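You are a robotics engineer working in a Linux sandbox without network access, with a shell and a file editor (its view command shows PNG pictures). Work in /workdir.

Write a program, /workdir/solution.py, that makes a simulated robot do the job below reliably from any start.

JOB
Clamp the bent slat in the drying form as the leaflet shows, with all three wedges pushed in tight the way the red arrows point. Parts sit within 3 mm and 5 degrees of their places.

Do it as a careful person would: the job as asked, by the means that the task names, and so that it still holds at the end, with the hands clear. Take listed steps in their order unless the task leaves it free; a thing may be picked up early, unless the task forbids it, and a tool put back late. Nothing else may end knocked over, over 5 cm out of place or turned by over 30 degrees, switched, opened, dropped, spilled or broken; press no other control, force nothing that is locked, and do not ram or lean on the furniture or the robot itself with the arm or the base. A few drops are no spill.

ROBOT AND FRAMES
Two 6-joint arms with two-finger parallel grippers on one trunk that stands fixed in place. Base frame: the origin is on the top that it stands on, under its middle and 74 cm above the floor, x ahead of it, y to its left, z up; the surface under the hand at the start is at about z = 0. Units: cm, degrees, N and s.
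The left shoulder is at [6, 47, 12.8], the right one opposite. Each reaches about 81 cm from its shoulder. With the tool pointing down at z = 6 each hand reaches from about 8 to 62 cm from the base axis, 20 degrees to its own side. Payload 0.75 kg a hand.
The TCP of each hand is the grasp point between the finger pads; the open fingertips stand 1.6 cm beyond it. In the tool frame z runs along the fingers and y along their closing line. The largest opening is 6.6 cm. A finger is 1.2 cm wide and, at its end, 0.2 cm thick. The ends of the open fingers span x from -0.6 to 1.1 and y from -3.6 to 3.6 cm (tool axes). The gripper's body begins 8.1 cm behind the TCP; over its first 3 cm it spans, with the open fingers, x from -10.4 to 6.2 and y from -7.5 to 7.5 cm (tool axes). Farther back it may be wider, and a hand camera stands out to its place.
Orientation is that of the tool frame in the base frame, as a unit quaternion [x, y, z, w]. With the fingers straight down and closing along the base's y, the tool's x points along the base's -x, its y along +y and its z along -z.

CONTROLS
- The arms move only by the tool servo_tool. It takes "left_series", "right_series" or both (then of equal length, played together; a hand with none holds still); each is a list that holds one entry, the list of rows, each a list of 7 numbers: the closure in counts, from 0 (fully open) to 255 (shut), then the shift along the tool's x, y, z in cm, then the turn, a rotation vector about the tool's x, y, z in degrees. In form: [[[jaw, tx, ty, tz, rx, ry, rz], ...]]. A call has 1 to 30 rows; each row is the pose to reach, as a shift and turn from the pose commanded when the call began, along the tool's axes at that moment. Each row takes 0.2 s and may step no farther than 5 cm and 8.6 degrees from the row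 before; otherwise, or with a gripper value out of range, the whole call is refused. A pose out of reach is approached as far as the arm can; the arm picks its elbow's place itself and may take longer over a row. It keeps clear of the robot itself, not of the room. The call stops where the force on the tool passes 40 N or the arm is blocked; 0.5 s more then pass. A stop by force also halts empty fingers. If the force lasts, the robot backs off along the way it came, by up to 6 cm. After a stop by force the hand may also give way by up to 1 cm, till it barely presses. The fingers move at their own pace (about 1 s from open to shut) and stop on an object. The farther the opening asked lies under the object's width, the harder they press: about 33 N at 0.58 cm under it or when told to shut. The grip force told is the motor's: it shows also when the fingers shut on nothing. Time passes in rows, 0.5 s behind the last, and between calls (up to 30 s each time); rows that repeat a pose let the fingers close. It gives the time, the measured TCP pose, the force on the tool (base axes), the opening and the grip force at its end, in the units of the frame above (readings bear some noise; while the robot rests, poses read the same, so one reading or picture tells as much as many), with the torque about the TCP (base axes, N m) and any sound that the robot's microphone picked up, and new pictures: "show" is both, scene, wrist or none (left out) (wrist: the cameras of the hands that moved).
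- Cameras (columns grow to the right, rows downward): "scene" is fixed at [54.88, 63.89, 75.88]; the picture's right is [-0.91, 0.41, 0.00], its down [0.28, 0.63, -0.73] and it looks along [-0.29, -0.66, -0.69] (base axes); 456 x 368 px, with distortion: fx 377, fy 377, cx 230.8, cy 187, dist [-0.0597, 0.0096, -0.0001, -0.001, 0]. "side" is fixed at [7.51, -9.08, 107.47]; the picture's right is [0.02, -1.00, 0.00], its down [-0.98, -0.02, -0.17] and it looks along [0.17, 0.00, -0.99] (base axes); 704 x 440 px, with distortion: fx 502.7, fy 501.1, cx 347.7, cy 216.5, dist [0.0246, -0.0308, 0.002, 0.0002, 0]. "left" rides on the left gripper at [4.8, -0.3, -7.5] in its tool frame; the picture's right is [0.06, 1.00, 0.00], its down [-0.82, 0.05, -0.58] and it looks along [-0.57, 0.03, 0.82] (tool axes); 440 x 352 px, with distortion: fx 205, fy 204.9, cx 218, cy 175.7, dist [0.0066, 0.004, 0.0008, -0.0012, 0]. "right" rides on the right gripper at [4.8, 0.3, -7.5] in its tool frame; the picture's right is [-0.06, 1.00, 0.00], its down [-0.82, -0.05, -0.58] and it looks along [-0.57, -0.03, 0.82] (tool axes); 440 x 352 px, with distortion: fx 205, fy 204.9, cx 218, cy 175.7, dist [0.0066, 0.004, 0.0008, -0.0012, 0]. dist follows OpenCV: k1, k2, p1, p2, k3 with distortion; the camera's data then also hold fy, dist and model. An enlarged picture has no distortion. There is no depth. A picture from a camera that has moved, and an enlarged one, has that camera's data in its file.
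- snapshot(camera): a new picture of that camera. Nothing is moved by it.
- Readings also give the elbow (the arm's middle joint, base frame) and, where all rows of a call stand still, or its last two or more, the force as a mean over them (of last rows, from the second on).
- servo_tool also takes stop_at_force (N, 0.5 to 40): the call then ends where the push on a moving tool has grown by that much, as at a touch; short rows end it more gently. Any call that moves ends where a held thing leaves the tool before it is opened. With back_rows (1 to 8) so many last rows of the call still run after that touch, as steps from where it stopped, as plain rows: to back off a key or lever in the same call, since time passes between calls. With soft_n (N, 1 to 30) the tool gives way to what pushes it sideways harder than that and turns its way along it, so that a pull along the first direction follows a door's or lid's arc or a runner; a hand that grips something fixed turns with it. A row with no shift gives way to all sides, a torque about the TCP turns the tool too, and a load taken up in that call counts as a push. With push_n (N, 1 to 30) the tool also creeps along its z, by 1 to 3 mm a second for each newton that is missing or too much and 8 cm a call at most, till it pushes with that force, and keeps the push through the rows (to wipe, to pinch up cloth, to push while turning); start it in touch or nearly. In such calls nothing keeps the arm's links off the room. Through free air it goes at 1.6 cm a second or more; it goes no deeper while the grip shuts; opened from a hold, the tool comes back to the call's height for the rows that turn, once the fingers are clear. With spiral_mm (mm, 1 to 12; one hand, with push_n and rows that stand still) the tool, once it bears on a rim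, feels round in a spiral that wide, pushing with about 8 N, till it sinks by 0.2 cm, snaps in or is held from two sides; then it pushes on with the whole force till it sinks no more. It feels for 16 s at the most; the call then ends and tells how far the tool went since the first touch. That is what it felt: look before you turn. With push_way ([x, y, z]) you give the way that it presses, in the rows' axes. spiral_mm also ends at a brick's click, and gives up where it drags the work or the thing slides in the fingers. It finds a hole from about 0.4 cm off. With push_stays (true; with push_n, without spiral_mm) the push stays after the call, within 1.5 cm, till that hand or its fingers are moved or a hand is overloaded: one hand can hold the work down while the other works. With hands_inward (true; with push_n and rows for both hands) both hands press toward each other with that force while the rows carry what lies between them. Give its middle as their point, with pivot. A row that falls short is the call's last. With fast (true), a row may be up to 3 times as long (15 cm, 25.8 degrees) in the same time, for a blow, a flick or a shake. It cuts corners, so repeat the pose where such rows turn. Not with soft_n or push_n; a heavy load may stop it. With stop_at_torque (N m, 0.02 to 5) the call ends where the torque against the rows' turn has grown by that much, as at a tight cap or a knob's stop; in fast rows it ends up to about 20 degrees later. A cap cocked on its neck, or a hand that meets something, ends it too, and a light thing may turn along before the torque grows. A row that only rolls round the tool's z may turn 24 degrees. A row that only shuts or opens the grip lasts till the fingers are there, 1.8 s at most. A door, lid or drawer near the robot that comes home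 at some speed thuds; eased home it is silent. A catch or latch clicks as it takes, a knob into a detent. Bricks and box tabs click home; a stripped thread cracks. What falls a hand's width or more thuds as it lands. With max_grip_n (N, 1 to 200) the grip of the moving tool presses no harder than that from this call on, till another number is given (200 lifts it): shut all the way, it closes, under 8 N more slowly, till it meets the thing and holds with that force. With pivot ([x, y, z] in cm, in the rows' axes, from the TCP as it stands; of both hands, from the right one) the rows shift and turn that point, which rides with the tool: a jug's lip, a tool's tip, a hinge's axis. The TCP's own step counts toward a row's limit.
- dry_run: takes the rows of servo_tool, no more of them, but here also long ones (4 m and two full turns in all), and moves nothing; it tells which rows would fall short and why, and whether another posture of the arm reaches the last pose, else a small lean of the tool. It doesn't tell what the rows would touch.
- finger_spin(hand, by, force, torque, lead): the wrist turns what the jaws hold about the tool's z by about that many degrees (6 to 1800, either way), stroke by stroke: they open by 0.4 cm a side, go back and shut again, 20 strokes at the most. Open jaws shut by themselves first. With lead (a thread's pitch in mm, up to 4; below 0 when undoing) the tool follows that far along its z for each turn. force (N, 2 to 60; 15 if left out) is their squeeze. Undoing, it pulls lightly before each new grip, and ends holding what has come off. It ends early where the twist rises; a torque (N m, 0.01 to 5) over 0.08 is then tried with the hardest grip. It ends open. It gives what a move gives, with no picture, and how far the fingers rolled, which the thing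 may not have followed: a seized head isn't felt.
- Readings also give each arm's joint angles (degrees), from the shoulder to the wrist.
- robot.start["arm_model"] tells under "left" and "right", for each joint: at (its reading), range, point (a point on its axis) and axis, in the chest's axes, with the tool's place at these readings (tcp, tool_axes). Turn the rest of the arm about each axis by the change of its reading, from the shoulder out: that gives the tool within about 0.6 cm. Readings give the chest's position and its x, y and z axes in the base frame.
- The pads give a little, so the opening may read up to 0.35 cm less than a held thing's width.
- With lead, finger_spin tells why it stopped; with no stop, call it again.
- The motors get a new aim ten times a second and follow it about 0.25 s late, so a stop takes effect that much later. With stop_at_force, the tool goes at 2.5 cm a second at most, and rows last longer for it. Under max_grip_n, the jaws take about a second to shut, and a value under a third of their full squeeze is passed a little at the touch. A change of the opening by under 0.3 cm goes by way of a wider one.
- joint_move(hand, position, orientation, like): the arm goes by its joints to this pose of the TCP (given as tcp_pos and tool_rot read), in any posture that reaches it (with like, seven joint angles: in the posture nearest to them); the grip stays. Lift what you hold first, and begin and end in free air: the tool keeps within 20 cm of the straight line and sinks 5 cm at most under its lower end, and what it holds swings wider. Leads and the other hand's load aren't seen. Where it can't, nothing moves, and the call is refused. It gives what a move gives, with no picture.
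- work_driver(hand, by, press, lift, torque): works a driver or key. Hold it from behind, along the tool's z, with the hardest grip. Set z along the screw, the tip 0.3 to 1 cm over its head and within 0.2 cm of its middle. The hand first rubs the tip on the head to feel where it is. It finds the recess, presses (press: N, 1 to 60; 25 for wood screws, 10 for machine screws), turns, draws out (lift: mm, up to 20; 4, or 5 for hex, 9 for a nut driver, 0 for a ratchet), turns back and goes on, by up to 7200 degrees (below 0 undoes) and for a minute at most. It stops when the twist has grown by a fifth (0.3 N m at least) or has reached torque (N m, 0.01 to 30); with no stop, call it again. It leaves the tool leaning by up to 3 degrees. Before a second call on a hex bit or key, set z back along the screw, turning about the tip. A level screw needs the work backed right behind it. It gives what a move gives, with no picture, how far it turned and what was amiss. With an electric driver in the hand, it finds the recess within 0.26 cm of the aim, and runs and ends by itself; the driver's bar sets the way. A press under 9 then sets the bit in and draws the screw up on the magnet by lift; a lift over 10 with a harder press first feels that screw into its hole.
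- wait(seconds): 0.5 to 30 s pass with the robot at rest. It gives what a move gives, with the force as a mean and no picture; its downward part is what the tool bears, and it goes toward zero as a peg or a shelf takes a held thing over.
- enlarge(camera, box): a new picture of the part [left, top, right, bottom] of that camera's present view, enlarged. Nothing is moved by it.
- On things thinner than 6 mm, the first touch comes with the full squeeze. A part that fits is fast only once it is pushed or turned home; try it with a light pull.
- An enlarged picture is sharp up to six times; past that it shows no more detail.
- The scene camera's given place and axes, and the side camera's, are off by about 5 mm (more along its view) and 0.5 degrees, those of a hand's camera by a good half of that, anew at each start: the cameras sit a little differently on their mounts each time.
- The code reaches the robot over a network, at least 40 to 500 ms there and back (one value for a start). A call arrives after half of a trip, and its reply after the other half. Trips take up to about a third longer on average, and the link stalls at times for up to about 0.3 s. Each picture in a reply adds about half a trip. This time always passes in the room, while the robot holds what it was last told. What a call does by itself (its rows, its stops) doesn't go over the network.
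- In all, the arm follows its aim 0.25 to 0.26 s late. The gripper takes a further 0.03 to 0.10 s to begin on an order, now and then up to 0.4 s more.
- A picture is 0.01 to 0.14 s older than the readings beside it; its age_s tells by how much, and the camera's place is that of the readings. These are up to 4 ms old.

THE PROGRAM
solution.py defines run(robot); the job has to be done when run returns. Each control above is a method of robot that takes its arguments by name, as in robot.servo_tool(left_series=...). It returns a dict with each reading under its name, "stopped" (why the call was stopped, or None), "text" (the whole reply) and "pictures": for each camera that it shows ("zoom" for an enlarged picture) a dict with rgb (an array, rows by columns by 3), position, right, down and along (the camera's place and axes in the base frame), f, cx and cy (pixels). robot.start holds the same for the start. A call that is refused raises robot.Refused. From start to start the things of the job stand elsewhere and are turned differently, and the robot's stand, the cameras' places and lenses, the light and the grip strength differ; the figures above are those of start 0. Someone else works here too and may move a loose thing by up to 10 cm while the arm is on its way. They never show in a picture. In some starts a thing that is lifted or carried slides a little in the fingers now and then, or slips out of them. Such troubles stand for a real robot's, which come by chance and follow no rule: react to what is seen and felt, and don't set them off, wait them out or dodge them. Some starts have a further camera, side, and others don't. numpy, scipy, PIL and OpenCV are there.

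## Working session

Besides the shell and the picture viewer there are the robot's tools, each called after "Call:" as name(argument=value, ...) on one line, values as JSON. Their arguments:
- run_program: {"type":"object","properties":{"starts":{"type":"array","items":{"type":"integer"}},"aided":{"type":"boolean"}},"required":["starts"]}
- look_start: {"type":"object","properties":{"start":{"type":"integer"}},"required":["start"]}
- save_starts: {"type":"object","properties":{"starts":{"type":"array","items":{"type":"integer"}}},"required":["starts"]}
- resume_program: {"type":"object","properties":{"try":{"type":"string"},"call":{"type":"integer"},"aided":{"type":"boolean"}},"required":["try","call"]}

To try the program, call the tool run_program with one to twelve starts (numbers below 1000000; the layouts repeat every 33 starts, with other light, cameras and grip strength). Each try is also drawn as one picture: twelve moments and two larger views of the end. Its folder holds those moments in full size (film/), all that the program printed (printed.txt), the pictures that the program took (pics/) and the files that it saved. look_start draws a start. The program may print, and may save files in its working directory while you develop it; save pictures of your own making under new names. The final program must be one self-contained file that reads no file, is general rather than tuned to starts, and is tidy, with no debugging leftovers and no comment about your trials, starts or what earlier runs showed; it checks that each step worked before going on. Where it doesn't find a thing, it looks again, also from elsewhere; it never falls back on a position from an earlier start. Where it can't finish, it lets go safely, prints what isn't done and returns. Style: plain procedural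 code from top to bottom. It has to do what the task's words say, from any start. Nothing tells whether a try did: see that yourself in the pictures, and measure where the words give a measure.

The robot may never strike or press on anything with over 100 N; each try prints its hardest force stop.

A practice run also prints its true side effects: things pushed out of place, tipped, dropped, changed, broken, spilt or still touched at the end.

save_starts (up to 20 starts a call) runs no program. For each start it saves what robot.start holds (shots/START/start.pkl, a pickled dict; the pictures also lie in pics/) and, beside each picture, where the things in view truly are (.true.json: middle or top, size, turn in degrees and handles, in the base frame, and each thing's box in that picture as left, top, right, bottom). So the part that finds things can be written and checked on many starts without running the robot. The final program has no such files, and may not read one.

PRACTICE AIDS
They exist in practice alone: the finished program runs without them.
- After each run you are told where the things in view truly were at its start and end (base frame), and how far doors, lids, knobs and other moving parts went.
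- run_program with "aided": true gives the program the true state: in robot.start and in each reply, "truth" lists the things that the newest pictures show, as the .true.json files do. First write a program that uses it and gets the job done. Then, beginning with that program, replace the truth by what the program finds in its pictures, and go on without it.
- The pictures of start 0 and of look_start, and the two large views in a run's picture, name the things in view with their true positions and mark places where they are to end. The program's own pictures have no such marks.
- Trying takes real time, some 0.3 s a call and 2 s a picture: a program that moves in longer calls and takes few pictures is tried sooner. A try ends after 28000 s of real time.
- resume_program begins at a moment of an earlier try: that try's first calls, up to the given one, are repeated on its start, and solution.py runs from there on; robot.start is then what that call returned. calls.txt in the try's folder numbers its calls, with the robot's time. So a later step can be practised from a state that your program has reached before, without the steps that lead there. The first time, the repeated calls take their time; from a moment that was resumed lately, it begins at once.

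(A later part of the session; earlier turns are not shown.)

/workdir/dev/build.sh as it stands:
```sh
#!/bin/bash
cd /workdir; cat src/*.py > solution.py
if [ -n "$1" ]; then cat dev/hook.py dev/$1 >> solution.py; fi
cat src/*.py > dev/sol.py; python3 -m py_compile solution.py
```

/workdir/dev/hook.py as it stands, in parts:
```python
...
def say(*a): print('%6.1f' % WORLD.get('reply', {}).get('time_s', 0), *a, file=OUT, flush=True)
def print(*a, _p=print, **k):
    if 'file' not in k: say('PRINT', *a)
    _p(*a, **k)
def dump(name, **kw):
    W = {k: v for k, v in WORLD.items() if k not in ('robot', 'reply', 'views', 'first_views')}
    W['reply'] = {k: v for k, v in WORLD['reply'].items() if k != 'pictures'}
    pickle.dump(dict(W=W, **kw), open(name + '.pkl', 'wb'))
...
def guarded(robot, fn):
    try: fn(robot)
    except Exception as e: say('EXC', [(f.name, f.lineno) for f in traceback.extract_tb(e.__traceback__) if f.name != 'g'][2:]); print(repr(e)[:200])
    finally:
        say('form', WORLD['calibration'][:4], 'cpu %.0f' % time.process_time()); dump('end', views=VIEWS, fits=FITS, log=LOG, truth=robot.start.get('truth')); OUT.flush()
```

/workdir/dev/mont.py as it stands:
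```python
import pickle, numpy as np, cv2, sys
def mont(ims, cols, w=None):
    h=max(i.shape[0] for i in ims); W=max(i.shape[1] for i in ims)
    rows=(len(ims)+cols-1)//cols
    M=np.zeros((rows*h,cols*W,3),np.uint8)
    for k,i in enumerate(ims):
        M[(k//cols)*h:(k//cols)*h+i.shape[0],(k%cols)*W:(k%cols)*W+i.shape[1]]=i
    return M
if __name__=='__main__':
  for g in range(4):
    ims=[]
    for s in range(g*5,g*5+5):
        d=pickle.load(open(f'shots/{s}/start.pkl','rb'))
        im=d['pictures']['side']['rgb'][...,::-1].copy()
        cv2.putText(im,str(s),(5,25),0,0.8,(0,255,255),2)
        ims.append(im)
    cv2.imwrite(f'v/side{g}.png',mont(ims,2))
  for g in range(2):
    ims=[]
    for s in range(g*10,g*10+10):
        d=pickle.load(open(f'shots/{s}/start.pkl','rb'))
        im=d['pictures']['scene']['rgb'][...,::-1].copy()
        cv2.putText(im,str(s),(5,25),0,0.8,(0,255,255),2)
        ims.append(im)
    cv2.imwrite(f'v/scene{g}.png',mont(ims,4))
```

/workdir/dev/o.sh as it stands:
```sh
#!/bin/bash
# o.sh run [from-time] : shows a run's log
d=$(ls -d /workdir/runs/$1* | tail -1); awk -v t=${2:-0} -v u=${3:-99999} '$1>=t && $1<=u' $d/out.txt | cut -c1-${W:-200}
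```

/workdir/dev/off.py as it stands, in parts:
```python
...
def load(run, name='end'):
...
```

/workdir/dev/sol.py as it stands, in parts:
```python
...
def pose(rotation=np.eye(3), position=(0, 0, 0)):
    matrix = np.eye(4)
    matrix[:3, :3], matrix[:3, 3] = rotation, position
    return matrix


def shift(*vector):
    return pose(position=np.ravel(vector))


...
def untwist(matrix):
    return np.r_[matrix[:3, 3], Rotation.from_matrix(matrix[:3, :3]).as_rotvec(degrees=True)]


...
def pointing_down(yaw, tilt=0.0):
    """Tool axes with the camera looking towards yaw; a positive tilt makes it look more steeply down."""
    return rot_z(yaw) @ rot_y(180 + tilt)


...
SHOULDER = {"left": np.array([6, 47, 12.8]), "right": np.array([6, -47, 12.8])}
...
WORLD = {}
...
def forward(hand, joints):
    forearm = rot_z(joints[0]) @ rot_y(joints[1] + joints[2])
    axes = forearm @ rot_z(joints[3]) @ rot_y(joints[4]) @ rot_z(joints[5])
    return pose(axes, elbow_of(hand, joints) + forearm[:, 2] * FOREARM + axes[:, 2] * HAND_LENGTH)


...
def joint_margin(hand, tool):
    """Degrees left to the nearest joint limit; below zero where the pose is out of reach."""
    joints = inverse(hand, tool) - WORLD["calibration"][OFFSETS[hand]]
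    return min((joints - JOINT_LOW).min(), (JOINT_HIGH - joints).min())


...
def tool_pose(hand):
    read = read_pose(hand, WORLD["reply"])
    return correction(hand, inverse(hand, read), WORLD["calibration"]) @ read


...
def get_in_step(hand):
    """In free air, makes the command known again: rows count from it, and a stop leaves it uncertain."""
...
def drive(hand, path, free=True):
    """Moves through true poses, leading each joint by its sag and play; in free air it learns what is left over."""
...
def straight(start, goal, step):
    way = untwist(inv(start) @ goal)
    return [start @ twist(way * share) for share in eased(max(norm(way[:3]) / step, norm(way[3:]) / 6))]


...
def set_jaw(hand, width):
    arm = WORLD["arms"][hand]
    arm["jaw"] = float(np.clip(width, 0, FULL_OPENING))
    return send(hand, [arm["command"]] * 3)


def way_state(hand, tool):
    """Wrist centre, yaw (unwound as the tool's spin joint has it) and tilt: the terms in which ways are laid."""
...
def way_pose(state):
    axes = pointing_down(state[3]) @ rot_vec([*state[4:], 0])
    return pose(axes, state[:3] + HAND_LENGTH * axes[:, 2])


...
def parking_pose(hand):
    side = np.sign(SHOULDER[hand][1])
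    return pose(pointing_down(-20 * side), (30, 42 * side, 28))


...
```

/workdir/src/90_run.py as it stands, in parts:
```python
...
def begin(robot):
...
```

```bash
cd /workdir && cat src/30_views.py; cat dev/off.py dev/sends.py
```

```text
# ---------------------------------------------------------------- pictures
# A view holds a picture's features (log brightness, red over green, green over blue) and where it was taken.
# Its drift is how far the arm, by its readings, takes the form to be from where the calibration has it.

def project(view, points):
    """Pixels of points given in the camera's frame."""
    return points[..., :2] / np.maximum(points[..., 2:], 0.3) * view["focal"] + view["centre"]


def sample(image, pixels, border=cv2.BORDER_CONSTANT):
    grid = pixels.astype(np.float32).reshape(-1, pixels.shape[-2], 2)
    parts = [cv2.remap(image, grid[k:k + 30000], None, cv2.INTER_LINEAR, borderMode=border) for k in range(0, len(grid), 30000)]
    return np.concatenate(parts).reshape(pixels.shape[:-1] + image.shape[2:])


def camera_pose(view, calibration=None):
    calibration = WORLD["calibration"] if calibration is None else calibration
    camera = view["camera"] @ twist(calibration[MOUNT[view["hand"]]])
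    return inv(view["drift"]) @ correction(view["hand"], view["joints"], calibration) @ camera


def tool_in_camera(view, calibration):
    return inv(view["camera"] @ twist(calibration[MOUNT[view["hand"]]])) @ view["tool"]


def finger_mask(view):
    """Where the hand's own fingers hide the scene."""
    mask = np.zeros(view["features"].shape[:2], np.uint8)
    half, seen_from = view["opening"] / 2, tool_in_camera(view, WORLD["calibration"])
    tip = [[x, half + y, FINGERTIP[2]] for x in (-0.12, 0.86) for y in (0, 0.15)]
    knee = [[-1.9, half + 0.45, -3.4], [-2.8, half + 2.3, -3.4], [1.9, half + 0.45, -3.4], [1.9, half + 2.3, -3.4]]
    root = [[x, half + y, z] for x, z in ((-2.8, -7.5), (2.3, -3.2), (2.3, -5.6)) for y in (0.45, 2.6)]
    for side, corners in itertools.product((1, -1), (tip + knee, knee + root)):
        pixels = project(view, apply(seen_from, np.array(corners) * [1, side, 1]))
        cv2.fillConvexPoly(mask, cv2.convexHull(np.int32(pixels)), 255)
    size = 2 * int(view["focal"][0] * 0.012 + 2) + 1
    return cv2.dilate(mask, np.ones((size, size), np.uint8))


def make_view(hand, picture, reply):
    rgb, focal = picture["rgb"], np.array([picture["f"], picture.get("fy", picture["f"])])
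    matrix = np.array([[focal[0], 0, picture["cx"]], [0, focal[1], picture["cy"]], [0, 0, 1]])
    maps = cv2.initUndistortRectifyMap(matrix, np.array(picture.get("dist", np.zeros(5)), float), None, matrix,
                                       rgb.shape[1::-1], cv2.CV_32FC1)
    rgb = cv2.remap(rgb.astype(np.float32), *maps, cv2.INTER_LINEAR, borderMode=cv2.BORDER_REPLICATE)
    log = np.log(cv2.GaussianBlur(rgb, (0, 0), 0.7) + 6)
    axes = Rotation.from_matrix(np.c_[picture["right"], picture["down"], picture["along"]]).as_matrix()
    view = {"hand": hand, "focal": focal, "centre": matrix[:2, 2], "camera": pose(axes, picture["position"]),
            "tool": read_pose(hand, reply), "joints": inverse(hand, read_pose(hand, reply)),
            "opening": reply[hand + "_grip_width"], "drift": np.eye(4),
            "features": np.dstack([log.mean(2), log[..., 0] - log[..., 1], log[..., 1] - log[..., 2]])}
    view["mask"] = finger_mask(view)
    return view


def look(hand):
    return make_view(hand, WORLD["robot"].snapshot(camera=hand)["pictures"][hand], WORLD["reply"])


def look_closely(view, points):
    """An enlarged view around points of the base frame, or None where they are out of the picture."""
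    size = np.array(view["mask"].shape[::-1])
    pixels = np.clip(project(view, apply(inv(camera_pose(view)), points)), 0, size - 1)
    half = size / 2 * np.clip((np.ptp(pixels, axis=0) / size).max() * 1.5, 0.2, 1)
    if np.ptp(pixels, axis=0).min() < 2 or half[0] > 0.42 * size[0]:
        return None
    middle = np.clip((pixels.min(0) + pixels.max(0)) / 2, half, size - half)
    box = [int(value) for value in np.r_[middle - half, middle + half]]
    picture = WORLD["robot"].enlarge(camera=view["hand"], box=box)["pictures"]["zoom"]
    return {**make_view(view["hand"], picture, WORLD["reply"]), "drift": view["drift"]}


# ---------------------------------------------------------------- fitting a shape's edges

def visible_edges(view, placed, edges, kind, others):
    """Those edges of a shape at a pose in the camera's frame that the view should show."""
    eye = inv(placed)[:3, 3]
    towards = unit(eye - edges[:, :3])
    first, second = (towards * edges[:, 6:9]).sum(1), (towards * edges[:, 9:]).sum(1)
    sharp = (edges[:, 6:9] * edges[:, 9:]).sum(1) < 0.5
    edges = edges[np.where(sharp, np.maximum(first, second) > 0.1, first * second < 0)]
    points = apply(placed, edges[:, :3])
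    pixels = project(view, points)
    keep = (points[:, 2] > 2) & ((pixels > 4) & (pixels < np.array(view["mask"].shape[::-1]) - 5)).all(1)
    if kind and keep.any():
        keep &= sample(view["mask"], pixels) == 0
        scene = [{"kind": other["kind"], "pose": inv(camera_pose(view)) @ other["pose"]} for other in others]
        for thing in [{"kind": kind, "pose": placed}] + scene:
            keep &= first_hit(thing, np.zeros(3), points) > 1 - 0.3 / norm(points, axis=1)
    return edges[keep]


def match_edges(view, placed, edges, reach):
    """Seeks across each edge, up to reach pixels, for the nearest strong step in the picture."""
    points = apply(placed, edges[:, :3])
    pixels = project(view, points)
    along = unit(project(view, apply(placed, edges[:, :3] + 0.05 * edges[:, 3:6])) - pixels)
    across = along[:, ::-1] * [1, -1]
    offsets = np.arange(-reach - 2.5, reach + 2.6, 0.5)
    line = pixels[:, None] + across[:, None] * offsets[:, None]
    profile = sum(sample(view["features"], line + along[:, None] * k, cv2.BORDER_REPLICATE) for k in (-1.5, 0, 1.5)) / 3
    step = norm(gaussian_filter1d(profile, 1.6, axis=1, order=1) * [2, 4, 4], axis=2)[:, 4:-4]
    offsets = offsets[4:-4]
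    peak = (step[:, 1:-1] >= step[:, :-2]) & (step[:, 1:-1] > step[:, 2:])
    merit = peak * np.minimum(step[:, 1:-1], 0.12) * np.exp(-(offsets[1:-1] / reach) ** 2)
    rows, best = np.arange(len(edges)), merit.argmax(1)
    before, at, after = step[rows, best], step[rows, best + 1], step[rows, best + 2]
    found = offsets[best + 1] + 0.25 * np.clip((before - after) / np.minimum(before - 2 * at + after, -1e-9), -1, 1)
    return {"points": edges[:, :3], "across": across, "at": (pixels * across).sum(1) + found,
            "trust": np.clip(at * peak[rows, best] / 0.06, 0, 1),
            "noise": np.hypot(0.45, 0.035 * view["focal"][0] / points[:, 2])}


def fit_edges(views, kind, edges, place, prior, covariance, reach, others=(), guess=None):
    """Fits numbers to the edges in the views; place(numbers, view) is the shape's pose in that camera's frame.

    The search narrows from reach (cm). Gives the numbers, their covariance, the share of the visible edges that
    were found where the fit puts them, and the number of those.
    """
    numbers, information = np.array(prior if guess is None else guess, float), inv(covariance)
    for narrowing in (1, 0.7, 0.45, 0.3, 0.15, 0, 0):
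        matches = []
        for view in views:
            placed = place(numbers, view)
            shown = visible_edges(view, placed, edges, kind, others)
            if len(shown):
                scale = view["focal"][0] / np.median(apply(placed, shown[:, :3])[:, 2])
                pixels = 2.0 + scale * max(0.08, reach * narrowing)
                matches.append((view, match_edges(view, placed, shown, round(pixels)), pixels))
        if not matches:
            return np.array(prior, float), covariance, 0.0, 0

        def misses(trial):
            return np.concatenate([(project(view, apply(place(trial, view), match["points"])) * match["across"]).sum(1)
                                   - match["at"] for view, match, _ in matches])

        trust, noise = (np.concatenate([match[key] for _, match, _ in matches]) for key in ("trust", "noise"))
        soft = np.concatenate([np.full(len(match["at"]), 0.25 * pixels) for _, match, pixels in matches])
        miss = misses(numbers)
        slope = np.array([misses(numbers + nudge) - miss for nudge in 1e-3 * np.eye(len(numbers))]).T * 1e3
        change = np.zeros(len(numbers))
        for _ in range(6):
            weight = trust / (1 + ((miss + slope @ change) / soft) ** 2) / noise ** 2 / 4
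            total = slope.T @ (slope * weight[:, None]) + information
            change = -np.linalg.solve(total, slope.T @ (weight * miss) + information @ (numbers - prior))
        numbers = numbers + change
    good = (abs(miss + slope @ change) < 1.8 * noise) & (trust > 0.3)
    return numbers, inv(total), good.mean(), int(good.sum())


# ---------------------------------------------------------------- calibration on the fingers and the form

def recalibrate(view, kind, edges, place, slack, reach, others=(), guess=None):
    """Fits the calibration, and six numbers for what it doesn't explain in this one view."""
    count = len(WORLD["calibration"])
    covariance = np.diag(np.r_[np.zeros(count), slack] ** 2)
    covariance[:count, :count] = WORLD["covariance"]
    numbers, covariance, share, found = fit_edges(
        [view], kind, edges, lambda trial, _: twist(trial[count:]) @ place(trial[:count]),
        np.r_[WORLD["calibration"], np.zeros(6)], covariance, reach, others, None if guess is None else np.r_[guess, np.zeros(6)])
    return numbers[:count], covariance[:count, :count], share, found


def calibrate_on_fingers(view):
    """The fingertips show how the camera truly sits on its hand."""
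    edges = []
    for side in (1, -1):
        near, far = (np.array([x, side * (view["opening"] / 2 - 0.01), 1.526]) for x in (0.86, -0.115))
        for start, way in ((near, far - near), (far, 3 * np.array([-0.357, side * 0.098, -1])),
                           (near + [0, side * 0.15, 0], 2.5 * np.array([0.204, side * 0.425, -1]))):
            edges += [[*(start + way * share), *unit(way), 0, 0, -1, 0, 0, 1] for share in np.linspace(0.1, 0.9, 11)]
    numbers, covariance, share, _ = recalibrate(view, None, np.array(edges), lambda trial: tool_in_camera(view, trial),
                                                [0.05, 0.05, 0.06, 0.01, 0.01, 0.01], 0.5)
    if share > 0.7:
        WORLD["calibration"], WORLD["covariance"] = numbers, covariance
        view["mask"] = finger_mask(view)
    return share > 0.7


def form_guesses(view, around, spread, turn):
    """Poses of the form that put red specks at its arrows and dark ones at its holes, the likeliest first."""
    size = np.ones((int(view["focal"][0] / 10) | 1,) * 2, np.uint8)
    red = cv2.morphologyEx(view["features"][..., 1] - view["features"][..., 2], cv2.MORPH_TOPHAT, size) / 0.5
    dark = cv2.morphologyEx(view["features"][..., 0], cv2.MORPH_BLACKHAT, size) / 0.7
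    red, dark = (cv2.GaussianBlur(cv2.dilate(np.minimum(speck, 1) * (view["mask"] == 0), np.ones((5, 5))), (0, 0), 2)
                 for speck in (red, dark))
    arrows = [apply(station_frame(angle, 36.66, BOARD_TOP), [-3.1, 0, 0]) for angle in STATIONS]
    marks = np.r_[arrows, np.c_[HOLES, np.full(3, BOARD_TOP)]]
    steps = np.arange(-spread, spread + 0.1, 0.4)
    shifts = np.array([[x, y, 0] for x in steps for y in steps]) + around[:3]
    rated, to_camera = [], inv(camera_pose(view))
    for yaw in around[3] + np.arange(-turn, turn + 0.1, 2.0):
        pixels = project(view, apply(to_camera, shifts[:, None] + marks @ rot_z(yaw).T))
        merit = sample(red, pixels[:, :3]).sum(1) + 0.6 * sample(dark, pixels[:, 3:]).sum(1)
        rated += [(merit[k], np.r_[shifts[k], yaw]) for k in np.argsort(-merit)[:40]]
    guesses = []
    for _, guess in sorted(rated, key=lambda entry: -entry[0]):
        if len(guesses) < 4 and all(norm((guess - other) * [1, 1, 1, 0.2]) > 2 for other in guesses):
            guesses.append(guess)
    return guesses


def calibrate_on_form(view, search=False):
    """Lets the form in a view improve the calibration; tells whether it was recognised."""
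    guesses = [None]
    if search:
        around, spread, turn = (WORLD["calibration"][:4], 6, 10) if WORLD["form_found"] else ([30, -5, 0, 0], 24, 50)
        guesses = [np.r_[guess, WORLD["calibration"][4:]] for guess in form_guesses(view, np.array(around), spread, turn)]
    others = WORLD["things"]
    fits = [recalibrate(view, "form", SHAPES["form"]["edges"], lambda trial: inv(camera_pose(view, trial)) @ form_pose(trial),
                        [0.04, 0.04, 0.04, 0.1, 0.1, 0.1], 1.5 if search else 0.35, others, guess) for guess in guesses]
    numbers, covariance, share, found = max(fits, key=lambda fit: fit[2] * fit[3] ** 0.5)
    recognised = share > 0.66 and found > (110 if search else 40)
    if recognised:
        WORLD.update(calibration=numbers, covariance=covariance, form_found=True)
    return recognised


def look_from(hand, tool):
    """A view from a pose, or None where the arm can't go there."""
    if joint_margin(hand, tool) < 0 or clearance(hand, tool, FULL_OPENING) < 2:
        return None
    try:
        travel(hand, tool)
    except Trouble as trouble:
        print("a look is taken from another place than meant:", trouble)
    return look(hand)


def calibrate(hand):
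    """Finds the form with this hand's camera and looks at it from several sides; gives the views."""
    side = np.sign(SHOULDER[hand][1])
    views, fingers_seen, good = [], False, 0
    for x, y in ((24, 10), (18, 12), (30, 16), (24, 2), (14, 18)):
        view = look_from(hand, pose(pointing_down(0), (x, side * y - 4, 28)))
        if view:
            views.append(view)
            fingers_seen = fingers_seen or calibrate_on_fingers(view)
            if calibrate_on_form(view, search=True):
                break
    else:
        raise Trouble(f"the {hand} camera doesn't find the form")
    for x, y, z, yaw, tilt in ((-5, 6, 20, 75, 0), (-6, 3, 17, -35, 0), (-12, 8, 18, 20, -15), (-6, 14, 23, 90, -20),
                               (-7, 10, 22, 0, -5), (-8, 13, 19, 45, -25)):
        view = good < 3 and look_from(hand, form_pose() @ pose(pointing_down(-side * yaw, tilt), (x, side * y, z)))
        if view:
            views.append(view)
            fingers_seen = fingers_seen or calibrate_on_fingers(view)
            good += calibrate_on_form(view) or calibrate_on_form(view, search=True)
    if good < 2:
        raise Trouble(f"the {hand} arm can't be calibrated on the form")
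    return views
import sys, pickle, json, importlib
sys.path.insert(0,'/workdir/dev')
import numpy as np, cv2
import sol as S
from sol import *
from mont import mont
np.set_printoptions(precision=2, suppress=True, linewidth=200)
def load(run, name='end'):
    d=pickle.load(open(f'/workdir/runs/{run}/{name}.pkl','rb'))
    WORLD.clear(); WORLD.update(d['W'])
    vs=[]
    for k,(hand,pic,rep) in enumerate(d['views']):
        v=make_view(hand,pic,rep); v['id']=k; v['pic']=pic; v['reply']=rep
        f=np.array([pic['f'],pic.get('fy',pic['f'])]); M=np.array([[f[0],0,pic['cx']],[0,f[1],pic['cy']],[0,0,1]])
        v['rgb']=cv2.undistort(pic['rgb'],M,np.array(pic.get('dist',np.zeros(5)),float))
        vs.append(v)
    return d,vs
def bgr(v,sc=1):
    im=v['rgb'][...,::-1].copy()
    if sc!=1: im=cv2.resize(im,None,fx=sc,fy=sc,interpolation=cv2.INTER_CUBIC if sc>1 else cv2.INTER_AREA)
    cv2.putText(im,str(v['id']),(3,14),0,0.5,(0,255,255),1)
    return im
def draw(im,v,thing,sc=1,col=(0,255,0),others=()):
    placed=inv(camera_pose(v))@thing['pose']
    if 'edges' in SHAPES[thing['kind']]:
        e=visible_edges(v,placed,SHAPES[thing['kind']]['edges'],thing['kind'],others)
    else: e=SHAPES[thing['kind']]['skin']
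    if not len(e): return
    p=apply(placed,e[:,:3]); p=p[p[:,2]>1]
    for u in project(v,p):
        if abs(u).max()<5000: cv2.circle(im,tuple(np.int32((u+0.5)*sc*16-8)),10,col,-1,cv2.LINE_AA,4)
KIND={'bent slat':'slat','curved clamping block':'block','bench dog':'dog','wedge':'wedge','dog stand':'stand','leaflet':'leaflet'}
def truth_things(T):
    out=[]
    for t in T:
        k=KIND.get(t['name']); c=np.array(t['centre'],float); y=t['yaw']
        if not k: continue
        if k=='slat': P=pose(rot_z(y+90),c)@shift(-1.64,0,0)
        if k=='block': P=pose(rot_z(y+90),c)@shift(-1.7,0,0)
        if k=='wedge': P=pose(rot_z(y+180),c)
        if k=='stand': P=pose(rot_z(y+90),c)
        if k=='dog': P=pose(rot_z(y-90)@rot_y(t.get('tilt',0)),c)
        if k=='leaflet': P=pose(rot_z(y+90)@rot_x(90),[c[0],c[1],0])@shift(-9.65,0,0)
        out.append({'kind':k,'pose':P,'t':t})
    return out
import sys; sys.path.insert(0,'/workdir/dev')
from off import *
# sends.py run t0 t1 : fingertip (form frame) and joints per call
d=pickle.load(open(f'/workdir/runs/{sys.argv[1]}/end.pkl','rb')); WORLD.update(d['W']); F=inv(form_pose())
for e in d['log']:
    if float(sys.argv[2])<=e['t']<=float(sys.argv[3]):
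        h=e['hand']; o=WORLD['calibration'][OFFSETS[h]]
        print('%.1f'%e['t'],h[0],'read',apply(F@forward(h,e['read']+o),FINGERTIP),'cmd',apply(F@forward(h,e['cmd']+o),FINGERTIP),'lag',e['cmd']-e['read'],'dq',e['read']-e['before'][1])
```

```bash
cd /workdir && ls runs/022_start11; W=220 dev/o.sh 022_start11 | grep -n "PRINT\|feel\|PICK" | tail -30; python3 - <<'E'
import pickle
d=pickle.load(open('/workdir/runs/022_start11/end.pkl','rb'))
r=d['W']['reply']
print(r['text'])
import pickle
s=pickle.load(open('/workdir/shots/0/start.pkl','rb'))
print(s['arm_model']['right'])
E
```

```text
calls.txt
end.pkl
film
film.png
out.txt
pics
printed.txt
solution.py
94: 415.5     feel right beyond 0 left [-0.12  0.06 -0.11] F [0.5, 0.0, 2.4]
100: 440.9     feel right beyond 0 left [ 0.08 -0.07  0.01] F [0.2, 1.0, 3.5]
109: 450.2  PICK wedge right [ 30.56 -35.56   4.71] yaw -3.7 tilt 8.0 -> [22.21  6.19  7.53] yaw -113.8 tilt 8.0
112: 474.8     feel right beyond 0 left [-0.05  0.11 -0.  ] F [0.3, 0.3, 3.4]
116: 503.6     feel right beyond 0 left [-0.03 -0.05 -0.12] F [0.4, -0.9, 0.9]
117: 508.1     feel right beyond 0.1 left [-0.02  0.11 -0.01] F [1.5, 3.8, 1.0]
129: 542.9     feel left beyond 0 left [-0.03 -0.04 -0.02] F [-0.1, -1.3, 1.7]
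141: 583.4     feel left beyond 0 left [ 0.17 -0.11  0.02] F [0.1, -1.1, 1.5]
156: 608.2  PICK wedge right [ 19.16 -37.83   4.66] yaw 167.4 tilt 0.5 -> [21.47 -4.38  7.5 ] yaw -95.8 tilt 0.0
159: 629.2     feel right beyond 0 left [-0.06  0.04  0.82] F [0.0, 0.2, 1.8]
160: 629.2 PRINT trouble: the fingers don't get round the wedge
194: 671.5  PICK wedge right [ -1.41 -10.14   4.51] yaw 122.8 tilt 16.0 -> [21.51 -3.97  7.34] yaw -95.8 tilt 16.0
197: 694.0     feel right beyond 0 left [ 0.02 -0.07  0.05] F [-0.1, 0.5, 2.6]
201: 720.3     feel right beyond 0 left [-0.05  0.05 -0.08] F [-0.4, 1.4, 1.2]
203: 725.6     feel right beyond 0.1 left [0.04 0.03 0.18] F [0.7, -1.5, 3.9]
215: 755.9     feel right beyond 0 left [-0.04 -0.08  0.24] F [1.0, 0.8, 2.7]
228: 794.7     feel right beyond 0 left [ 0.01 -0.06  0.43] F [-0.3, 0.5, 2.4]
242: 818.6  PICK wedge right [ 18.88 -37.71   4.79] yaw -13.0 tilt 8.2 -> [ 24.12 -15.38   7.53] yaw 102.2 tilt 8.0
245: 840.1     feel right beyond 0 left [-0.    0.02  1.35] F [-0.6, 0.9, 3.2]
246: 840.1 PRINT trouble: the fingers don't get round the wedge
289: 901.6  PICK wedge right [ 19.2  -37.86   4.69] yaw 167.2 tilt 0.5 -> [ 24.01 -14.87   7.5 ] yaw -77.8 tilt 0.0
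293: 926.0     feel right beyond 0 left [-0.4  -0.25  1.76] F [0.1, 0.3, 1.4]
294: 926.0 PRINT trouble: the fingers don't get round the wedge
337: 978.8  PICK wedge right [ 18.87 -37.71   4.8 ] yaw -13.1 tilt 8.2 -> [ 24.12 -15.38   7.53] yaw 102.2 tilt 8.0
341:1007.9     feel right beyond 0 left [-0.46 -0.26  2.48] F [0.6, 1.2, 3.1]
342:1007.9 PRINT trouble: the fingers don't get round the wedge
386:1069.2  PICK wedge right [ 19.9  -38.03   4.28] yaw 166.9 tilt 32.2 -> [ 38.42 -42.     4.17] yaw 180.0 tilt 32.0
390:1100.7     feel right beyond 0 left [-0.67 -0.15  2.99] F [-0.3, 0.2, -3.3]
391:1100.7 PRINT trouble: the fingers don't get round the wedge
392:1106.3 PRINT not done: wedge 3
time_s: 1106.3
left_tcp_pos: [29.67, 42.07, 28.06]
left_tool_rot: [0.19, 0.982, 0.002, -0.008]
left_contact_force: [-0.7, -0.1, -0.7]
left_ft_torque: [-0.05, -0.07, 0.03]
left_grip_width: 6.56
left_grasp_force: 0.0
left_joint angles: [11.9, -20.7, 0.0, 101.0, -0.3, 100.8, -10.1]
left_elbow: [0.82, 47.93, 43.13]
right_tcp_pos: [29.87, -41.59, 28.35]
right_tool_rot: [-0.168, 0.985, 0.014, -0.025]
right_contact_force: [-3.7, -0.3, -2.9]
right_ft_torque: [-0.06, 0.12, -0.03]
right_grip_width: 3.71
right_grasp_force: 0.1
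right_joint angles: [11.4, -18.9, 0.0, 98.9, 1.7, 102.8, -7.6]
right_elbow: [1.82, -47.97, 43.03]
right joints allow a turn about the tool's z of: [180.0, -160.0]
chest position: [-0.02, -0.0, 12.81]
chest axes: [[1.0, 0.0, 0.0], [0.0, 1.0, 0.0], [0.0, 0.0, 1.0]]
{'at': [27.63, -10.6, 0.0, 85.49, 0.01, 105.8, 27.54], 'range': [[-175.0, 175.0], [-104.0, 70.0], [0.0, 0.0], [2.0, 178.0], [-175.0, 175.0], [-105.0, 126.0], [-175.0, 175.0]], 'point': [[6.0, -47.0, -4.8], [6.0, -47.0, 0.0], [6.0, -47.0, 0.0], [6.3, -46.84, 30.59], [23.4, -37.89, 35.8], [31.96, -33.41, 38.4], [31.84, -33.47, 27.93]], 'axis': [[0.0, 0.0, 1.0], [-0.4638, 0.8859, 0.0], [0.0, 0.0, 0.0], [-0.4638, 0.8859, 0.0], [0.8553, 0.4478, 0.2606], [-0.4639, 0.8859, 0.0001], [-0.0108, -0.0056, -0.9999]], 'slides': [False, False, False, False, False, False, False], 'tcp': [31.75, -33.52, 18.43], 'tool_axes': [[-1.0, -0.0009, 0.01], [-0.0009, 1.0, -0.0055], [-0.01, -0.0055, -0.9999]]}
```

```bash
cd /workdir && python3 - <<'E'
import sys; sys.path.insert(0,'dev')
from off import *
d=pickle.load(open('/workdir/runs/022_start11/end.pkl','rb')); WORLD.update(d['W'])
for e in d['log']:
    if any(a<=e['t']<=b for a,b in ((620,631),(832,842),(1000,1009),(1092,1102))):
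        T=forward(e['hand'],e['read'])
        print('%.1f'%e['t'],'read',e['read'],'tcp',T[:3,3],'lag',e['cmd']-e['read'], 'r %.1f'%norm(T[:2,3]-SHOULDER['right'][:2]))
E
sed -n '/62[0-9]\./p' runs/022_start11/calls.txt | head -20; head -5 runs/022_start11/calls.txt
```

```text
620.9 read [ 34.08 -34.72 144.68   1.73  71.2   48.79] tcp [ 18.61 -37.78  10.64] lag [ 0.37 -0.57 -0.12 -0.04  0.05  0.64] r 15.6
623.6 read [ 34.3  -34.7  144.77   1.65  71.15  49.51] tcp [ 18.56 -37.77  10.59] lag [ 0.14 -0.59 -0.21  0.04  0.09 -0.09] r 15.6
625.1 read [ 33.64 -30.59 150.13   1.49  61.59  49.02] tcp [ 18.71 -37.99   6.89] lag [ 0.55  0.43 -0.    0.01 -0.49  0.52] r 15.6
627.2 read [ 33.95 -29.51 150.71   1.53  59.94  49.27] tcp [ 18.75 -37.86   6.33] lag [ 0.67  0.32 -0.09  0.04 -0.11  0.8 ] r 15.7
628.3 read [ 34.24 -28.48 151.72   1.46  57.96  49.55] tcp [ 18.66 -37.86   5.59] lag [ 0.39  0.53 -0.09  0.09 -0.38  0.53] r 15.6
629.2 read [ 34.26 -28.35 151.71   1.46  58.    49.57] tcp [ 18.64 -37.87   5.56] lag [ 0.13  1.73  0.89  0.19 -2.73  0.22] r 15.6
833.5 read [  27.6   -30.32  141.68    6.6    76.02 -138.84] tcp [ 18.63 -37.88  11.08] lag [-0.23  0.38  1.2   0.13 -1.95 -0.25] r 15.6
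835.2 read [  28.61  -27.55  148.39    7.04   66.14 -138.83] tcp [ 17.93 -37.94   7.06] lag [ 0.14  1.47  0.98  0.48 -2.46 -0.51] r 15.0
837.2 read [  29.25  -26.42  148.54    7.21   65.48 -138.72] tcp [ 17.82 -37.76   6.68] lag [-0.31  1.23  0.21  0.6  -2.15 -0.59] r 15.0
838.1 read [  28.94  -26.    148.09    7.47   65.5  -138.81] tcp [ 18.04 -37.64   6.76] lag [-0.5   0.9   0.35  0.51 -2.16 -0.68] r 15.3
839.2 read [  28.86  -26.06  148.62    7.56   64.72 -139.  ] tcp [ 18.   -37.67   6.53] lag [-0.47  1.29  1.07  0.46 -2.36 -0.71] r 15.2
840.1 read [  28.82  -25.63  149.13    7.65   63.64 -139.2 ] tcp [ 18.01 -37.67   6.17] lag [-0.4   2.1   1.51  0.48 -3.47 -0.76] r 15.2
1000.8 read [  29.24  -27.32  147.24    7.33   69.05 -138.56] tcp [ 17.48 -37.84   7.62] lag [-0.79  2.96  2.87  0.45 -5.67 -1.27] r 14.7
1001.8 read [  29.39  -27.38  147.28    7.21   69.   -138.12] tcp [ 17.47 -37.85   7.61] lag [-1.23  3.02  2.83  0.69 -5.63 -1.8 ] r 14.7
1002.8 read [  28.7   -27.29  147.29    7.73   68.99 -138.71] tcp [ 17.5  -37.84   7.6 ] lag [-0.84  2.93  2.82  0.4  -5.61 -1.58] r 14.7
1003.7 read [  28.87  -27.32  147.35    7.29   68.98 -138.8 ] tcp [ 17.51 -37.95   7.57] lag [-0.59  2.97  2.76  0.45 -5.6  -1.35] r 14.6
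1004.6 read [  29.1   -27.31  147.38    7.25   68.94 -138.22] tcp [ 17.47 -37.92   7.55] lag [-0.76  2.95  2.73  0.78 -5.57 -1.72] r 14.6
1005.6 read [  28.67  -27.22  147.38    7.61   68.92 -138.93] tcp [ 17.49 -37.9    7.54] lag [-0.61  2.87  2.73  0.61 -5.54 -1.61] r 14.7
1006.7 read [  28.68  -27.19  147.37    7.61   69.72 -138.97] tcp [ 17.24 -38.02   7.58] lag [-0.33  2.21  2.19  0.24 -5.19 -0.94] r 14.4
1007.9 read [  28.68  -26.85  147.61    7.55   68.37 -138.95] tcp [ 17.51 -37.92   7.32] lag [-0.33  3.03  2.94  0.41 -5.98 -1.2 ] r 14.7
1092.7 read [ 14.21  -8.   138.14  16.41  81.06  23.83] tcp [ 19.   -37.95   7.52] lag [-0.03  3.84  1.47  0.26 -4.47 -1.71] r 15.8
1094.6 read [ 14.73  -7.33 137.53  16.36  81.27  23.68] tcp [ 19.17 -37.78   7.52] lag [-0.3   3.16  1.12  0.28 -4.66 -1.97] r 16.1
1095.5 read [ 14.57  -7.31 137.69  16.39  81.22  23.35] tcp [ 19.11 -37.83   7.47] lag [-0.39  3.13  1.83  0.28 -4.61 -1.93] r 16.0
1096.5 read [ 14.58  -7.34 137.73  16.39  81.22  23.36] tcp [ 19.09 -37.83   7.47] lag [-0.34  3.17  1.85  0.28 -4.6  -2.01] r 16.0
1097.6 read [ 14.66  -7.36 137.76  16.33  81.21  23.46] tcp [ 19.06 -37.84   7.46] lag [-0.37  3.19  1.85  0.35 -4.59 -2.21] r 16.0
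1098.5 read [ 14.61  -7.29 137.78  16.38  81.25  23.14] tcp [ 19.04 -37.84   7.45] lag [-0.43  3.12  1.84  0.36 -4.63 -2.03] r 15.9
1099.5 read [ 14.62  -7.3  137.82  16.36  81.24  23.04] tcp [ 19.02 -37.85   7.44] lag [-0.44  3.13  1.75  0.39 -4.62 -1.66] r 15.9
1100.7 read [ 14.6   -7.41 137.48  16.34  82.13  23.57] tcp [ 18.98 -37.86   7.71] lag [-0.45  2.57  1.08  0.37 -4.53 -1.7 ] r 15.9
365 620.9 s servo_tool
366 621.1 s snapshot
367 621.4 s enlarge
368 623.6 s servo_tool
369 625.1 s servo_tool
370 625.3 s snapshot
371 625.7 s enlarge
372 627.2 s servo_tool
373 628.3 s servo_tool
374 629.2 s servo_tool
1 0.9 s joint_move
2 2.7 s servo_tool
3 3.7 s joint_move
4 6.5 s servo_tool
5 6.7 s snapshot
```

```bash
cd /workdir && cat > dev/t_dry.py <<'E'
def test(robot):
    begin(robot)
    hand='right'
    start=pose(pointing_down(-13,0),(26,-34,14))
    get_in_step(hand)
    drive(hand, straight(tool_pose(hand), start, 3))
    arm=WORLD['arms'][hand]
    def dry(goal):
        row=untwist(inv(arm['command'])@goal)
        return robot.dry_run(right_series=[[[0,*map(float,row)]]])
    r=dry(pose(pointing_down(-13,0),(18.6,-37.8,4.6))); say({k:v for k,v in r.items() if k!='pictures'})
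    r=dry(pose(pointing_down(-13,0),(15,-40,4.6))); say({k:v for k,v in r.items() if k!='pictures'})
    r=dry(pose(pointing_down(-13,0),(25,-35,4.6))); say({k:v for k,v in r.items() if k!='pictures'})
    r=dry(pose(pointing_down(-13,0),(75,-35,4.6))); say({k:v for k,v in r.items() if k!='pictures'})
    set_jaw(hand,3.7)
    r=drive(hand, straight(tool_pose(hand), pose(pointing_down(-13,0),(18.6,-37.8,11)), 3)); say(r['text'])
    for z in (9,7,6,5,4.2):
        r=drive(hand,[pose(pointing_down(-13,0),(18.6,-37.8,z))]*2,False); say(z, r['stopped'], [l for l in r['text'].split('\n') if 'left_' not in l and 'chest' not in l])
def run(robot): guarded(robot, test)
E
dev/build.sh t_dry.py
```

```text
(no output)
```

Call:
run_program(starts=[0], aided=true)

```text
start 0: the program ran to its end; ended at 14 s after 13 calls; force stops 0; side effects: none; picture: runs/023_start0/film.png
truly, at the start (base frame, cm): bent slat middle [18.2, 4.5, 2.6], turned 92.0 degrees; curved clamping block middle [41.2, 29.2, 1.5], turned 21.0 degrees; bench dog middle [45.4, -16.2, 3.8], turned 171.0 degrees; wedge middle [18.1, -33.1, 2.1], turned -138.0 degrees; bench dog middle [28.2, -32.7, 3.8], turned 45.0 degrees; wedge middle [42.7, -34.1, 2.1], turned 153.0 degrees; bench dog middle [47.3, -11.7, 3.8], turned 113.0 degrees; wedge middle [47.4, 3.3, 2.1], turned -85.0 degrees; dog stand middle [35.0, -25.0, 1.3], turned -90.0 degrees; leaflet middle [61.4, -4.6, 13.3], turned -88.0 degrees
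truly, at the end (base frame, cm): bent slat middle [18.2, 4.5, 2.6], turned 92.0 degrees; curved clamping block middle [41.2, 29.2, 1.5], turned 21.0 degrees; bench dog middle [45.4, -16.2, 3.8], turned 171.0 degrees; wedge middle [18.1, -33.1, 2.1], turned -138.0 degrees; bench dog middle [28.2, -32.7, 3.8], turned 45.0 degrees; wedge middle [42.7, -34.1, 2.1], turned 153.0 degrees; bench dog middle [47.3, -11.7, 3.8], turned 113.0 degrees; wedge middle [47.4, 3.3, 2.1], turned -85.0 degrees; dog stand middle [35.0, -25.0, 1.3], turned -90.0 degrees; leaflet middle [61.4, -4.6, 13.3], turned -88.0 degrees
```

```bash
cd /workdir && cat runs/023_start0/out.txt | cut -c1-900
```

```text
   3.8 {'stopped': None, 'text': "right hand would fall short: row 1 (row 1: the arm would meet the robot's body; short by 1.5 cm and 0.0 degrees; no clear posture reaches the last pose from here; it does with the tool turned by [-29.0, 7.0, 0.0] degrees about the base axes)", 'right hand would fall short': "row 1 (row 1: the arm would meet the robot's body; short by 1.5 cm and 0.0 degrees; no clear posture reaches the last pose from here; it does with the tool turned by [-29.0, 7.0, 0.0] degrees about the base axes)", 'truth': [{'name': 'bent slat', 'centre': [18.2, 4.5, 2.6], 'size': [28.4, 4.4, 5.2], 'yaw': 92.0, 'tilt': 0, 'foot_top_z': [0.0, 5.2]}, {'name': 'curved clamping block', 'centre': [41.2, 29.2, 1.5], 'size': [30.2, 5.4, 3.0], 'yaw': 21.0, 'tilt': 0, 'foot_top_z': [0.0, 3.0]}, {'name': 'bench dog', 'centre': [45.4, -16.2, 3.8], 'size': [2.4, 2.4, 7.6], 'yaw': 171.0, 'tilt':
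   3.8 {'stopped': None, 'text': "right hand would fall short: row 1 (row 1: the arm would meet the robot's body; short by 5.5 cm and 0.0 degrees; no clear posture reaches the last pose from here)", 'right hand would fall short': "row 1 (row 1: the arm would meet the robot's body; short by 5.5 cm and 0.0 degrees; no clear posture reaches the last pose from here)", 'truth': [{'name': 'bent slat', 'centre': [18.2, 4.5, 2.6], 'size': [28.4, 4.4, 5.2], 'yaw': 92.0, 'tilt': 0, 'foot_top_z': [0.0, 5.2]}, {'name': 'curved clamping block', 'centre': [41.2, 29.2, 1.5], 'size': [30.2, 5.4, 3.0], 'yaw': 21.0, 'tilt': 0, 'foot_top_z': [0.0, 3.0]}, {'name': 'bench dog', 'centre': [45.4, -16.2, 3.8], 'size': [2.4, 2.4, 7.6], 'yaw': 171.0, 'tilt': 0, 'foot_top_z': [0.0, 7.6]}, {'name': 'wedge', 'centre': [18.1, -33.1, 2.1], 'size': [6.4, 2.4, 4.2], 'yaw': -138.0, 'tilt': 0, 'foot_top_z': [0.0, 4.2]}, {
   3.8 {'stopped': None, 'text': 'every row is in reach', 'every row is in reach': '', 'truth': [{'name': 'bent slat', 'centre': [18.2, 4.5, 2.6], 'size': [28.4, 4.4, 5.2], 'yaw': 92.0, 'tilt': 0, 'foot_top_z': [0.0, 5.2]}, {'name': 'curved clamping block', 'centre': [41.2, 29.2, 1.5], 'size': [30.2, 5.4, 3.0], 'yaw': 21.0, 'tilt': 0, 'foot_top_z': [0.0, 3.0]}, {'name': 'bench dog', 'centre': [45.4, -16.2, 3.8], 'size': [2.4, 2.4, 7.6], 'yaw': 171.0, 'tilt': 0, 'foot_top_z': [0.0, 7.6]}, {'name': 'wedge', 'centre': [18.1, -33.1, 2.1], 'size': [6.4, 2.4, 4.2], 'yaw': -138.0, 'tilt': 0, 'foot_top_z': [0.0, 4.2]}, {'name': 'bench dog', 'centre': [28.2, -32.7, 3.8], 'size': [2.4, 2.4, 7.6], 'yaw': 45.0, 'tilt': 0, 'foot_top_z': [0.0, 7.6]}, {'name': 'wedge', 'centre': [42.7, -34.1, 2.1], 'size': [6.4, 2.4, 4.2], 'yaw': 153.0, 'tilt': 0, 'foot_top_z': [0.0, 4.2]}, {'name': 'bench dog', 'centr
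   3.8 {'stopped': None, 'text': 'right hand would fall short: row 1 (row 1: the arm is stretched; short by 11.4 cm and 0.0 degrees; no clear posture reaches the last pose from here)', 'right hand would fall short': 'row 1 (row 1: the arm is stretched; short by 11.4 cm and 0.0 degrees; no clear posture reaches the last pose from here)', 'truth': [{'name': 'bent slat', 'centre': [18.2, 4.5, 2.6], 'size': [28.4, 4.4, 5.2], 'yaw': 92.0, 'tilt': 0, 'foot_top_z': [0.0, 5.2]}, {'name': 'curved clamping block', 'centre': [41.2, 29.2, 1.5], 'size': [30.2, 5.4, 3.0], 'yaw': 21.0, 'tilt': 0, 'foot_top_z': [0.0, 3.0]}, {'name': 'bench dog', 'centre': [45.4, -16.2, 3.8], 'size': [2.4, 2.4, 7.6], 'yaw': 171.0, 'tilt': 0, 'foot_top_z': [0.0, 7.6]}, {'name': 'wedge', 'centre': [18.1, -33.1, 2.1], 'size': [6.4, 2.4, 4.2], 'yaw': -138.0, 'tilt': 0, 'foot_top_z': [0.0, 4.2]}, {'name': 'bench dog', 'centre
   8.6 time_s: 8.6
left_tcp_pos: [28.7, 2.55, 23.4]
left_tool_rot: [0.003, 1.0, 0.007, -0.005]
left_contact_force: [-1.1, 2.3, -1.1]
left_ft_torque: [-0.01, -0.03, -0.02]
left_grip_width: 6.6
left_grasp_force: 0.0
left_joint angles: [62.9, 33.7, 0.0, 38.9, 0.2, 108.3, 62.6]
left_elbow: [16.13, 27.64, 34.44]
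right_tcp_pos: [18.65, -37.75, 10.96]
right_tool_rot: [0.113, 0.994, 0.002, 0.001]
right_contact_force: [3.2, 2.1, 0.5]
right_ft_torque: [0.09, -0.11, -0.03]
right_grip_width: 3.7
right_grasp_force: 0.0
right_joint angles: [36.1, -35.9, 0.0, 144.7, 0.1, 71.1, 49.0]
right_elbow: [-4.24, -54.52, 40.75]
right joints allow a turn about the tool's z of: [120.0, -220.0]
chest position: [-0.02, 0.01, 12.81]
chest axes: [[1.0, 0.0, 0.0], [0.0, 1.0, 0.0], [0.0, 0.0, 1.0]]
   9.8 9 None ['time_s: 9.8', 'right_tcp_pos: [18.46, -37.86, 9.02]', 'right_tool_rot: [0.113, 0.994, 0.002, 0.001]', 'right_contact_force: [-0.5, 0.2, 1.9]', 'right_ft_torque: [-0.11, 0.13, 0.0]', 'right_grip_width: 3.7', 'right_grasp_force: 0.1', 'right_joint angles: [36.1, -34.7, 0.0, 148.0, 0.1, 66.5, 49.0]', 'right_elbow: [-3.67, -54.1, 41.03]', "right joints allow a turn about the tool's z of: [120.0, -220.0]"]
  11.0 7 None ['time_s: 11.0', 'right_tcp_pos: [18.53, -37.86, 6.93]', 'right_tool_rot: [0.113, 0.994, 0.002, 0.001]', 'right_contact_force: [0.3, 0.9, 2.7]', 'right_ft_torque: [-0.06, 0.14, -0.02]', 'right_grip_width: 3.7', 'right_grasp_force: 0.1', 'right_joint angles: [36.0, -32.0, 0.0, 150.9, 0.1, 60.9, 49.0]', 'right_elbow: [-2.97, -53.28, 41.28]', "right joints allow a turn about the tool's z of: [120.0, -220.0]"]
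  12.2 6 None ['time_s: 12.2', 'right_tcp_pos: [18.53, -37.84, 5.97]', 'right_tool_rot: [0.113, 0.994, 0.002, 0.001]', 'right_contact_force: [-0.4, 0.6, 3.1]', 'right_ft_torque: [-0.08, 0.12, -0.01]', 'right_grip_width: 3.7', 'right_grasp_force: 0.0', 'right_joint angles: [36.1, -30.5, 0.0, 152.1, 0.1, 58.2, 49.0]', 'right_elbow: [-2.37, -52.99, 41.88]', "right joints allow a turn about the tool's z of: [0.0, -90.0]"]
  13.2 5 None ['time_s: 13.2', 'right_tcp_pos: [18.53, -37.84, 5.93]', 'right_tool_rot: [0.113, 0.994, 0.002, 0.001]', 'right_contact_force: [-0.5, 0.3, 4.2]', 'right_ft_torque: [-0.07, 0.1, -0.01]', 'right_grip_width: 3.7', 'right_grasp_force: 0.0', 'right_joint angles: [36.1, -30.4, 0.0, 152.2, 0.1, 58.1, 49.0]', 'right_elbow: [-1.97, -52.69, 41.64]', "right hand out of reach, approached as far as the arm can: row 1 (row 1: the arm would meet the robot's body; short by 1.0 cm and 0.0 degrees)", "right joints allow a turn about the tool's z of: [0.0, -90.0]"]
  14.2 4.2 None ['time_s: 14.2', 'right_tcp_pos: [18.52, -37.85, 5.92]', 'right_tool_rot: [0.113, 0.994, 0.002, 0.001]', 'right_contact_force: [1.0, -0.6, 2.2]', 'right_ft_torque: [-0.07, 0.11, -0.06]', 'right_grip_width: 3.7', 'right_grasp_force: 0.0', 'right_joint angles: [36.1, -30.4, 0.0, 152.2, 0.1, 58.1, 49.0]', 'right_elbow: [-1.97, -52.69, 41.64]', "right hand out of reach, approached as far as the arm can: row 1 (row 1: the arm would meet the robot's body; short by 0.8 cm and 0.0 degrees)", "right joints allow a turn about the tool's z of: [0.0, -90.0]"]
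  14.2 form [30. -5.  0.  0.] cpu 2
```

```bash
cd /workdir && cat > dev/t_dry.py <<'E'
import re
def test(robot):
    begin(robot)
    hand='right'
    get_in_step(hand)
    drive(hand, straight(tool_pose(hand), pose(pointing_down(30,0),(30,-33,22)), 3))
    get_in_step('left'); drive('left', straight(tool_pose('left'), parking_pose('left'), 3))
    arm=WORLD['arms'][hand]
    rng=np.random.default_rng(1); data=[]
    while len(data)<1300:
        pole=len(data)%4==0
        b=rng.uniform(-150,10) if pole else rng.uniform(-60,100)
        r=rng.uniform(7,20) if pole else rng.uniform(10.5,22)
        c=np.array([0,0,0.]) if pole else np.array([6,-47,0.])
        out=np.array([np.cos(np.radians(b)),np.sin(np.radians(b)),0])
        p=c+r*out+[0,0,rng.uniform(1.7,9) if rng.random()<0.7 else rng.uniform(9,25)]
        axes=pointing_down(rng.uniform(0,360),rng.uniform(-50,50))
        goal=pose(axes,p)
        if joint_margin(hand,goal)<2: continue
        far=shift(out*8+[0,0,10])@goal
        if joint_margin(hand,far)<0: continue
        a,bb=way_state(hand,arm['command']),way_state(hand,far)
        way=[way_pose(a+(bb-a)*s) for s in (0.33,0.66,1)]+[goal]
        rows=[untwist(inv(arm['command'])@g) for g in way]
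        try: t=robot.dry_run(right_series=[[[128,*map(float,row)] for row in rows]])['text']
        except robot.Refused as e: t='refused '+str(e)
        data.append((goal,t,pole))
    pickle.dump(data,open('dry.pkl','wb'))
def run(robot): guarded(robot, test)
E
dev/build.sh t_dry.py
```

```text
(no output)
```

Call:
run_program(starts=[0], aided=true)

```text
start 0: the program ran to its end; ended at 367 s after 1304 calls; force stops 0; side effects: none; picture: runs/024_start0/film.png
truly, at the start (base frame, cm): bent slat middle [18.2, 4.5, 2.6], turned 92.0 degrees; curved clamping block middle [41.2, 29.2, 1.5], turned 21.0 degrees; bench dog middle [45.4, -16.2, 3.8], turned 171.0 degrees; wedge middle [18.1, -33.1, 2.1], turned -138.0 degrees; bench dog middle [28.2, -32.7, 3.8], turned 45.0 degrees; wedge middle [42.7, -34.1, 2.1], turned 153.0 degrees; bench dog middle [47.3, -11.7, 3.8], turned 113.0 degrees; wedge middle [47.4, 3.3, 2.1], turned -85.0 degrees; dog stand middle [35.0, -25.0, 1.3], turned -90.0 degrees; leaflet middle [61.4, -4.6, 13.3], turned -88.0 degrees
truly, at the end (base frame, cm): bent slat middle [18.2, 4.5, 2.6], turned 92.0 degrees; curved clamping block middle [41.2, 29.2, 1.5], turned 21.0 degrees; bench dog middle [45.4, -16.2, 3.8], turned 171.0 degrees; wedge middle [18.1, -33.1, 2.1], turned -138.0 degrees; bench dog middle [28.2, -32.7, 3.8], turned 45.0 degrees; wedge middle [42.7, -34.1, 2.1], turned 153.0 degrees; bench dog middle [47.3, -11.7, 3.8], turned 113.0 degrees; wedge middle [47.4, 3.3, 2.1], turned -85.0 degrees; dog stand middle [35.0, -25.0, 1.3], turned -90.0 degrees; wide splat middle [31.2, 64.7, 1.0], turned -1.0 degrees; narrow slat middle [22.5, 64.7, 1.0], turned 2.0 degrees;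 narrow slat middle [39.7, 64.7, 1.0], turned -3.0 degrees; round peg middle [47.0, 64.0, 2.3], turned -90.0 degrees; peg stand middle [47.0, 66.5, 0.9], turned -90.0 degrees; round peg middle [47.0, 69.0, 2.3], turned -90.0 degrees; leaflet middle [61.4, -4.6, 13.3], turned -88.0 degrees
```

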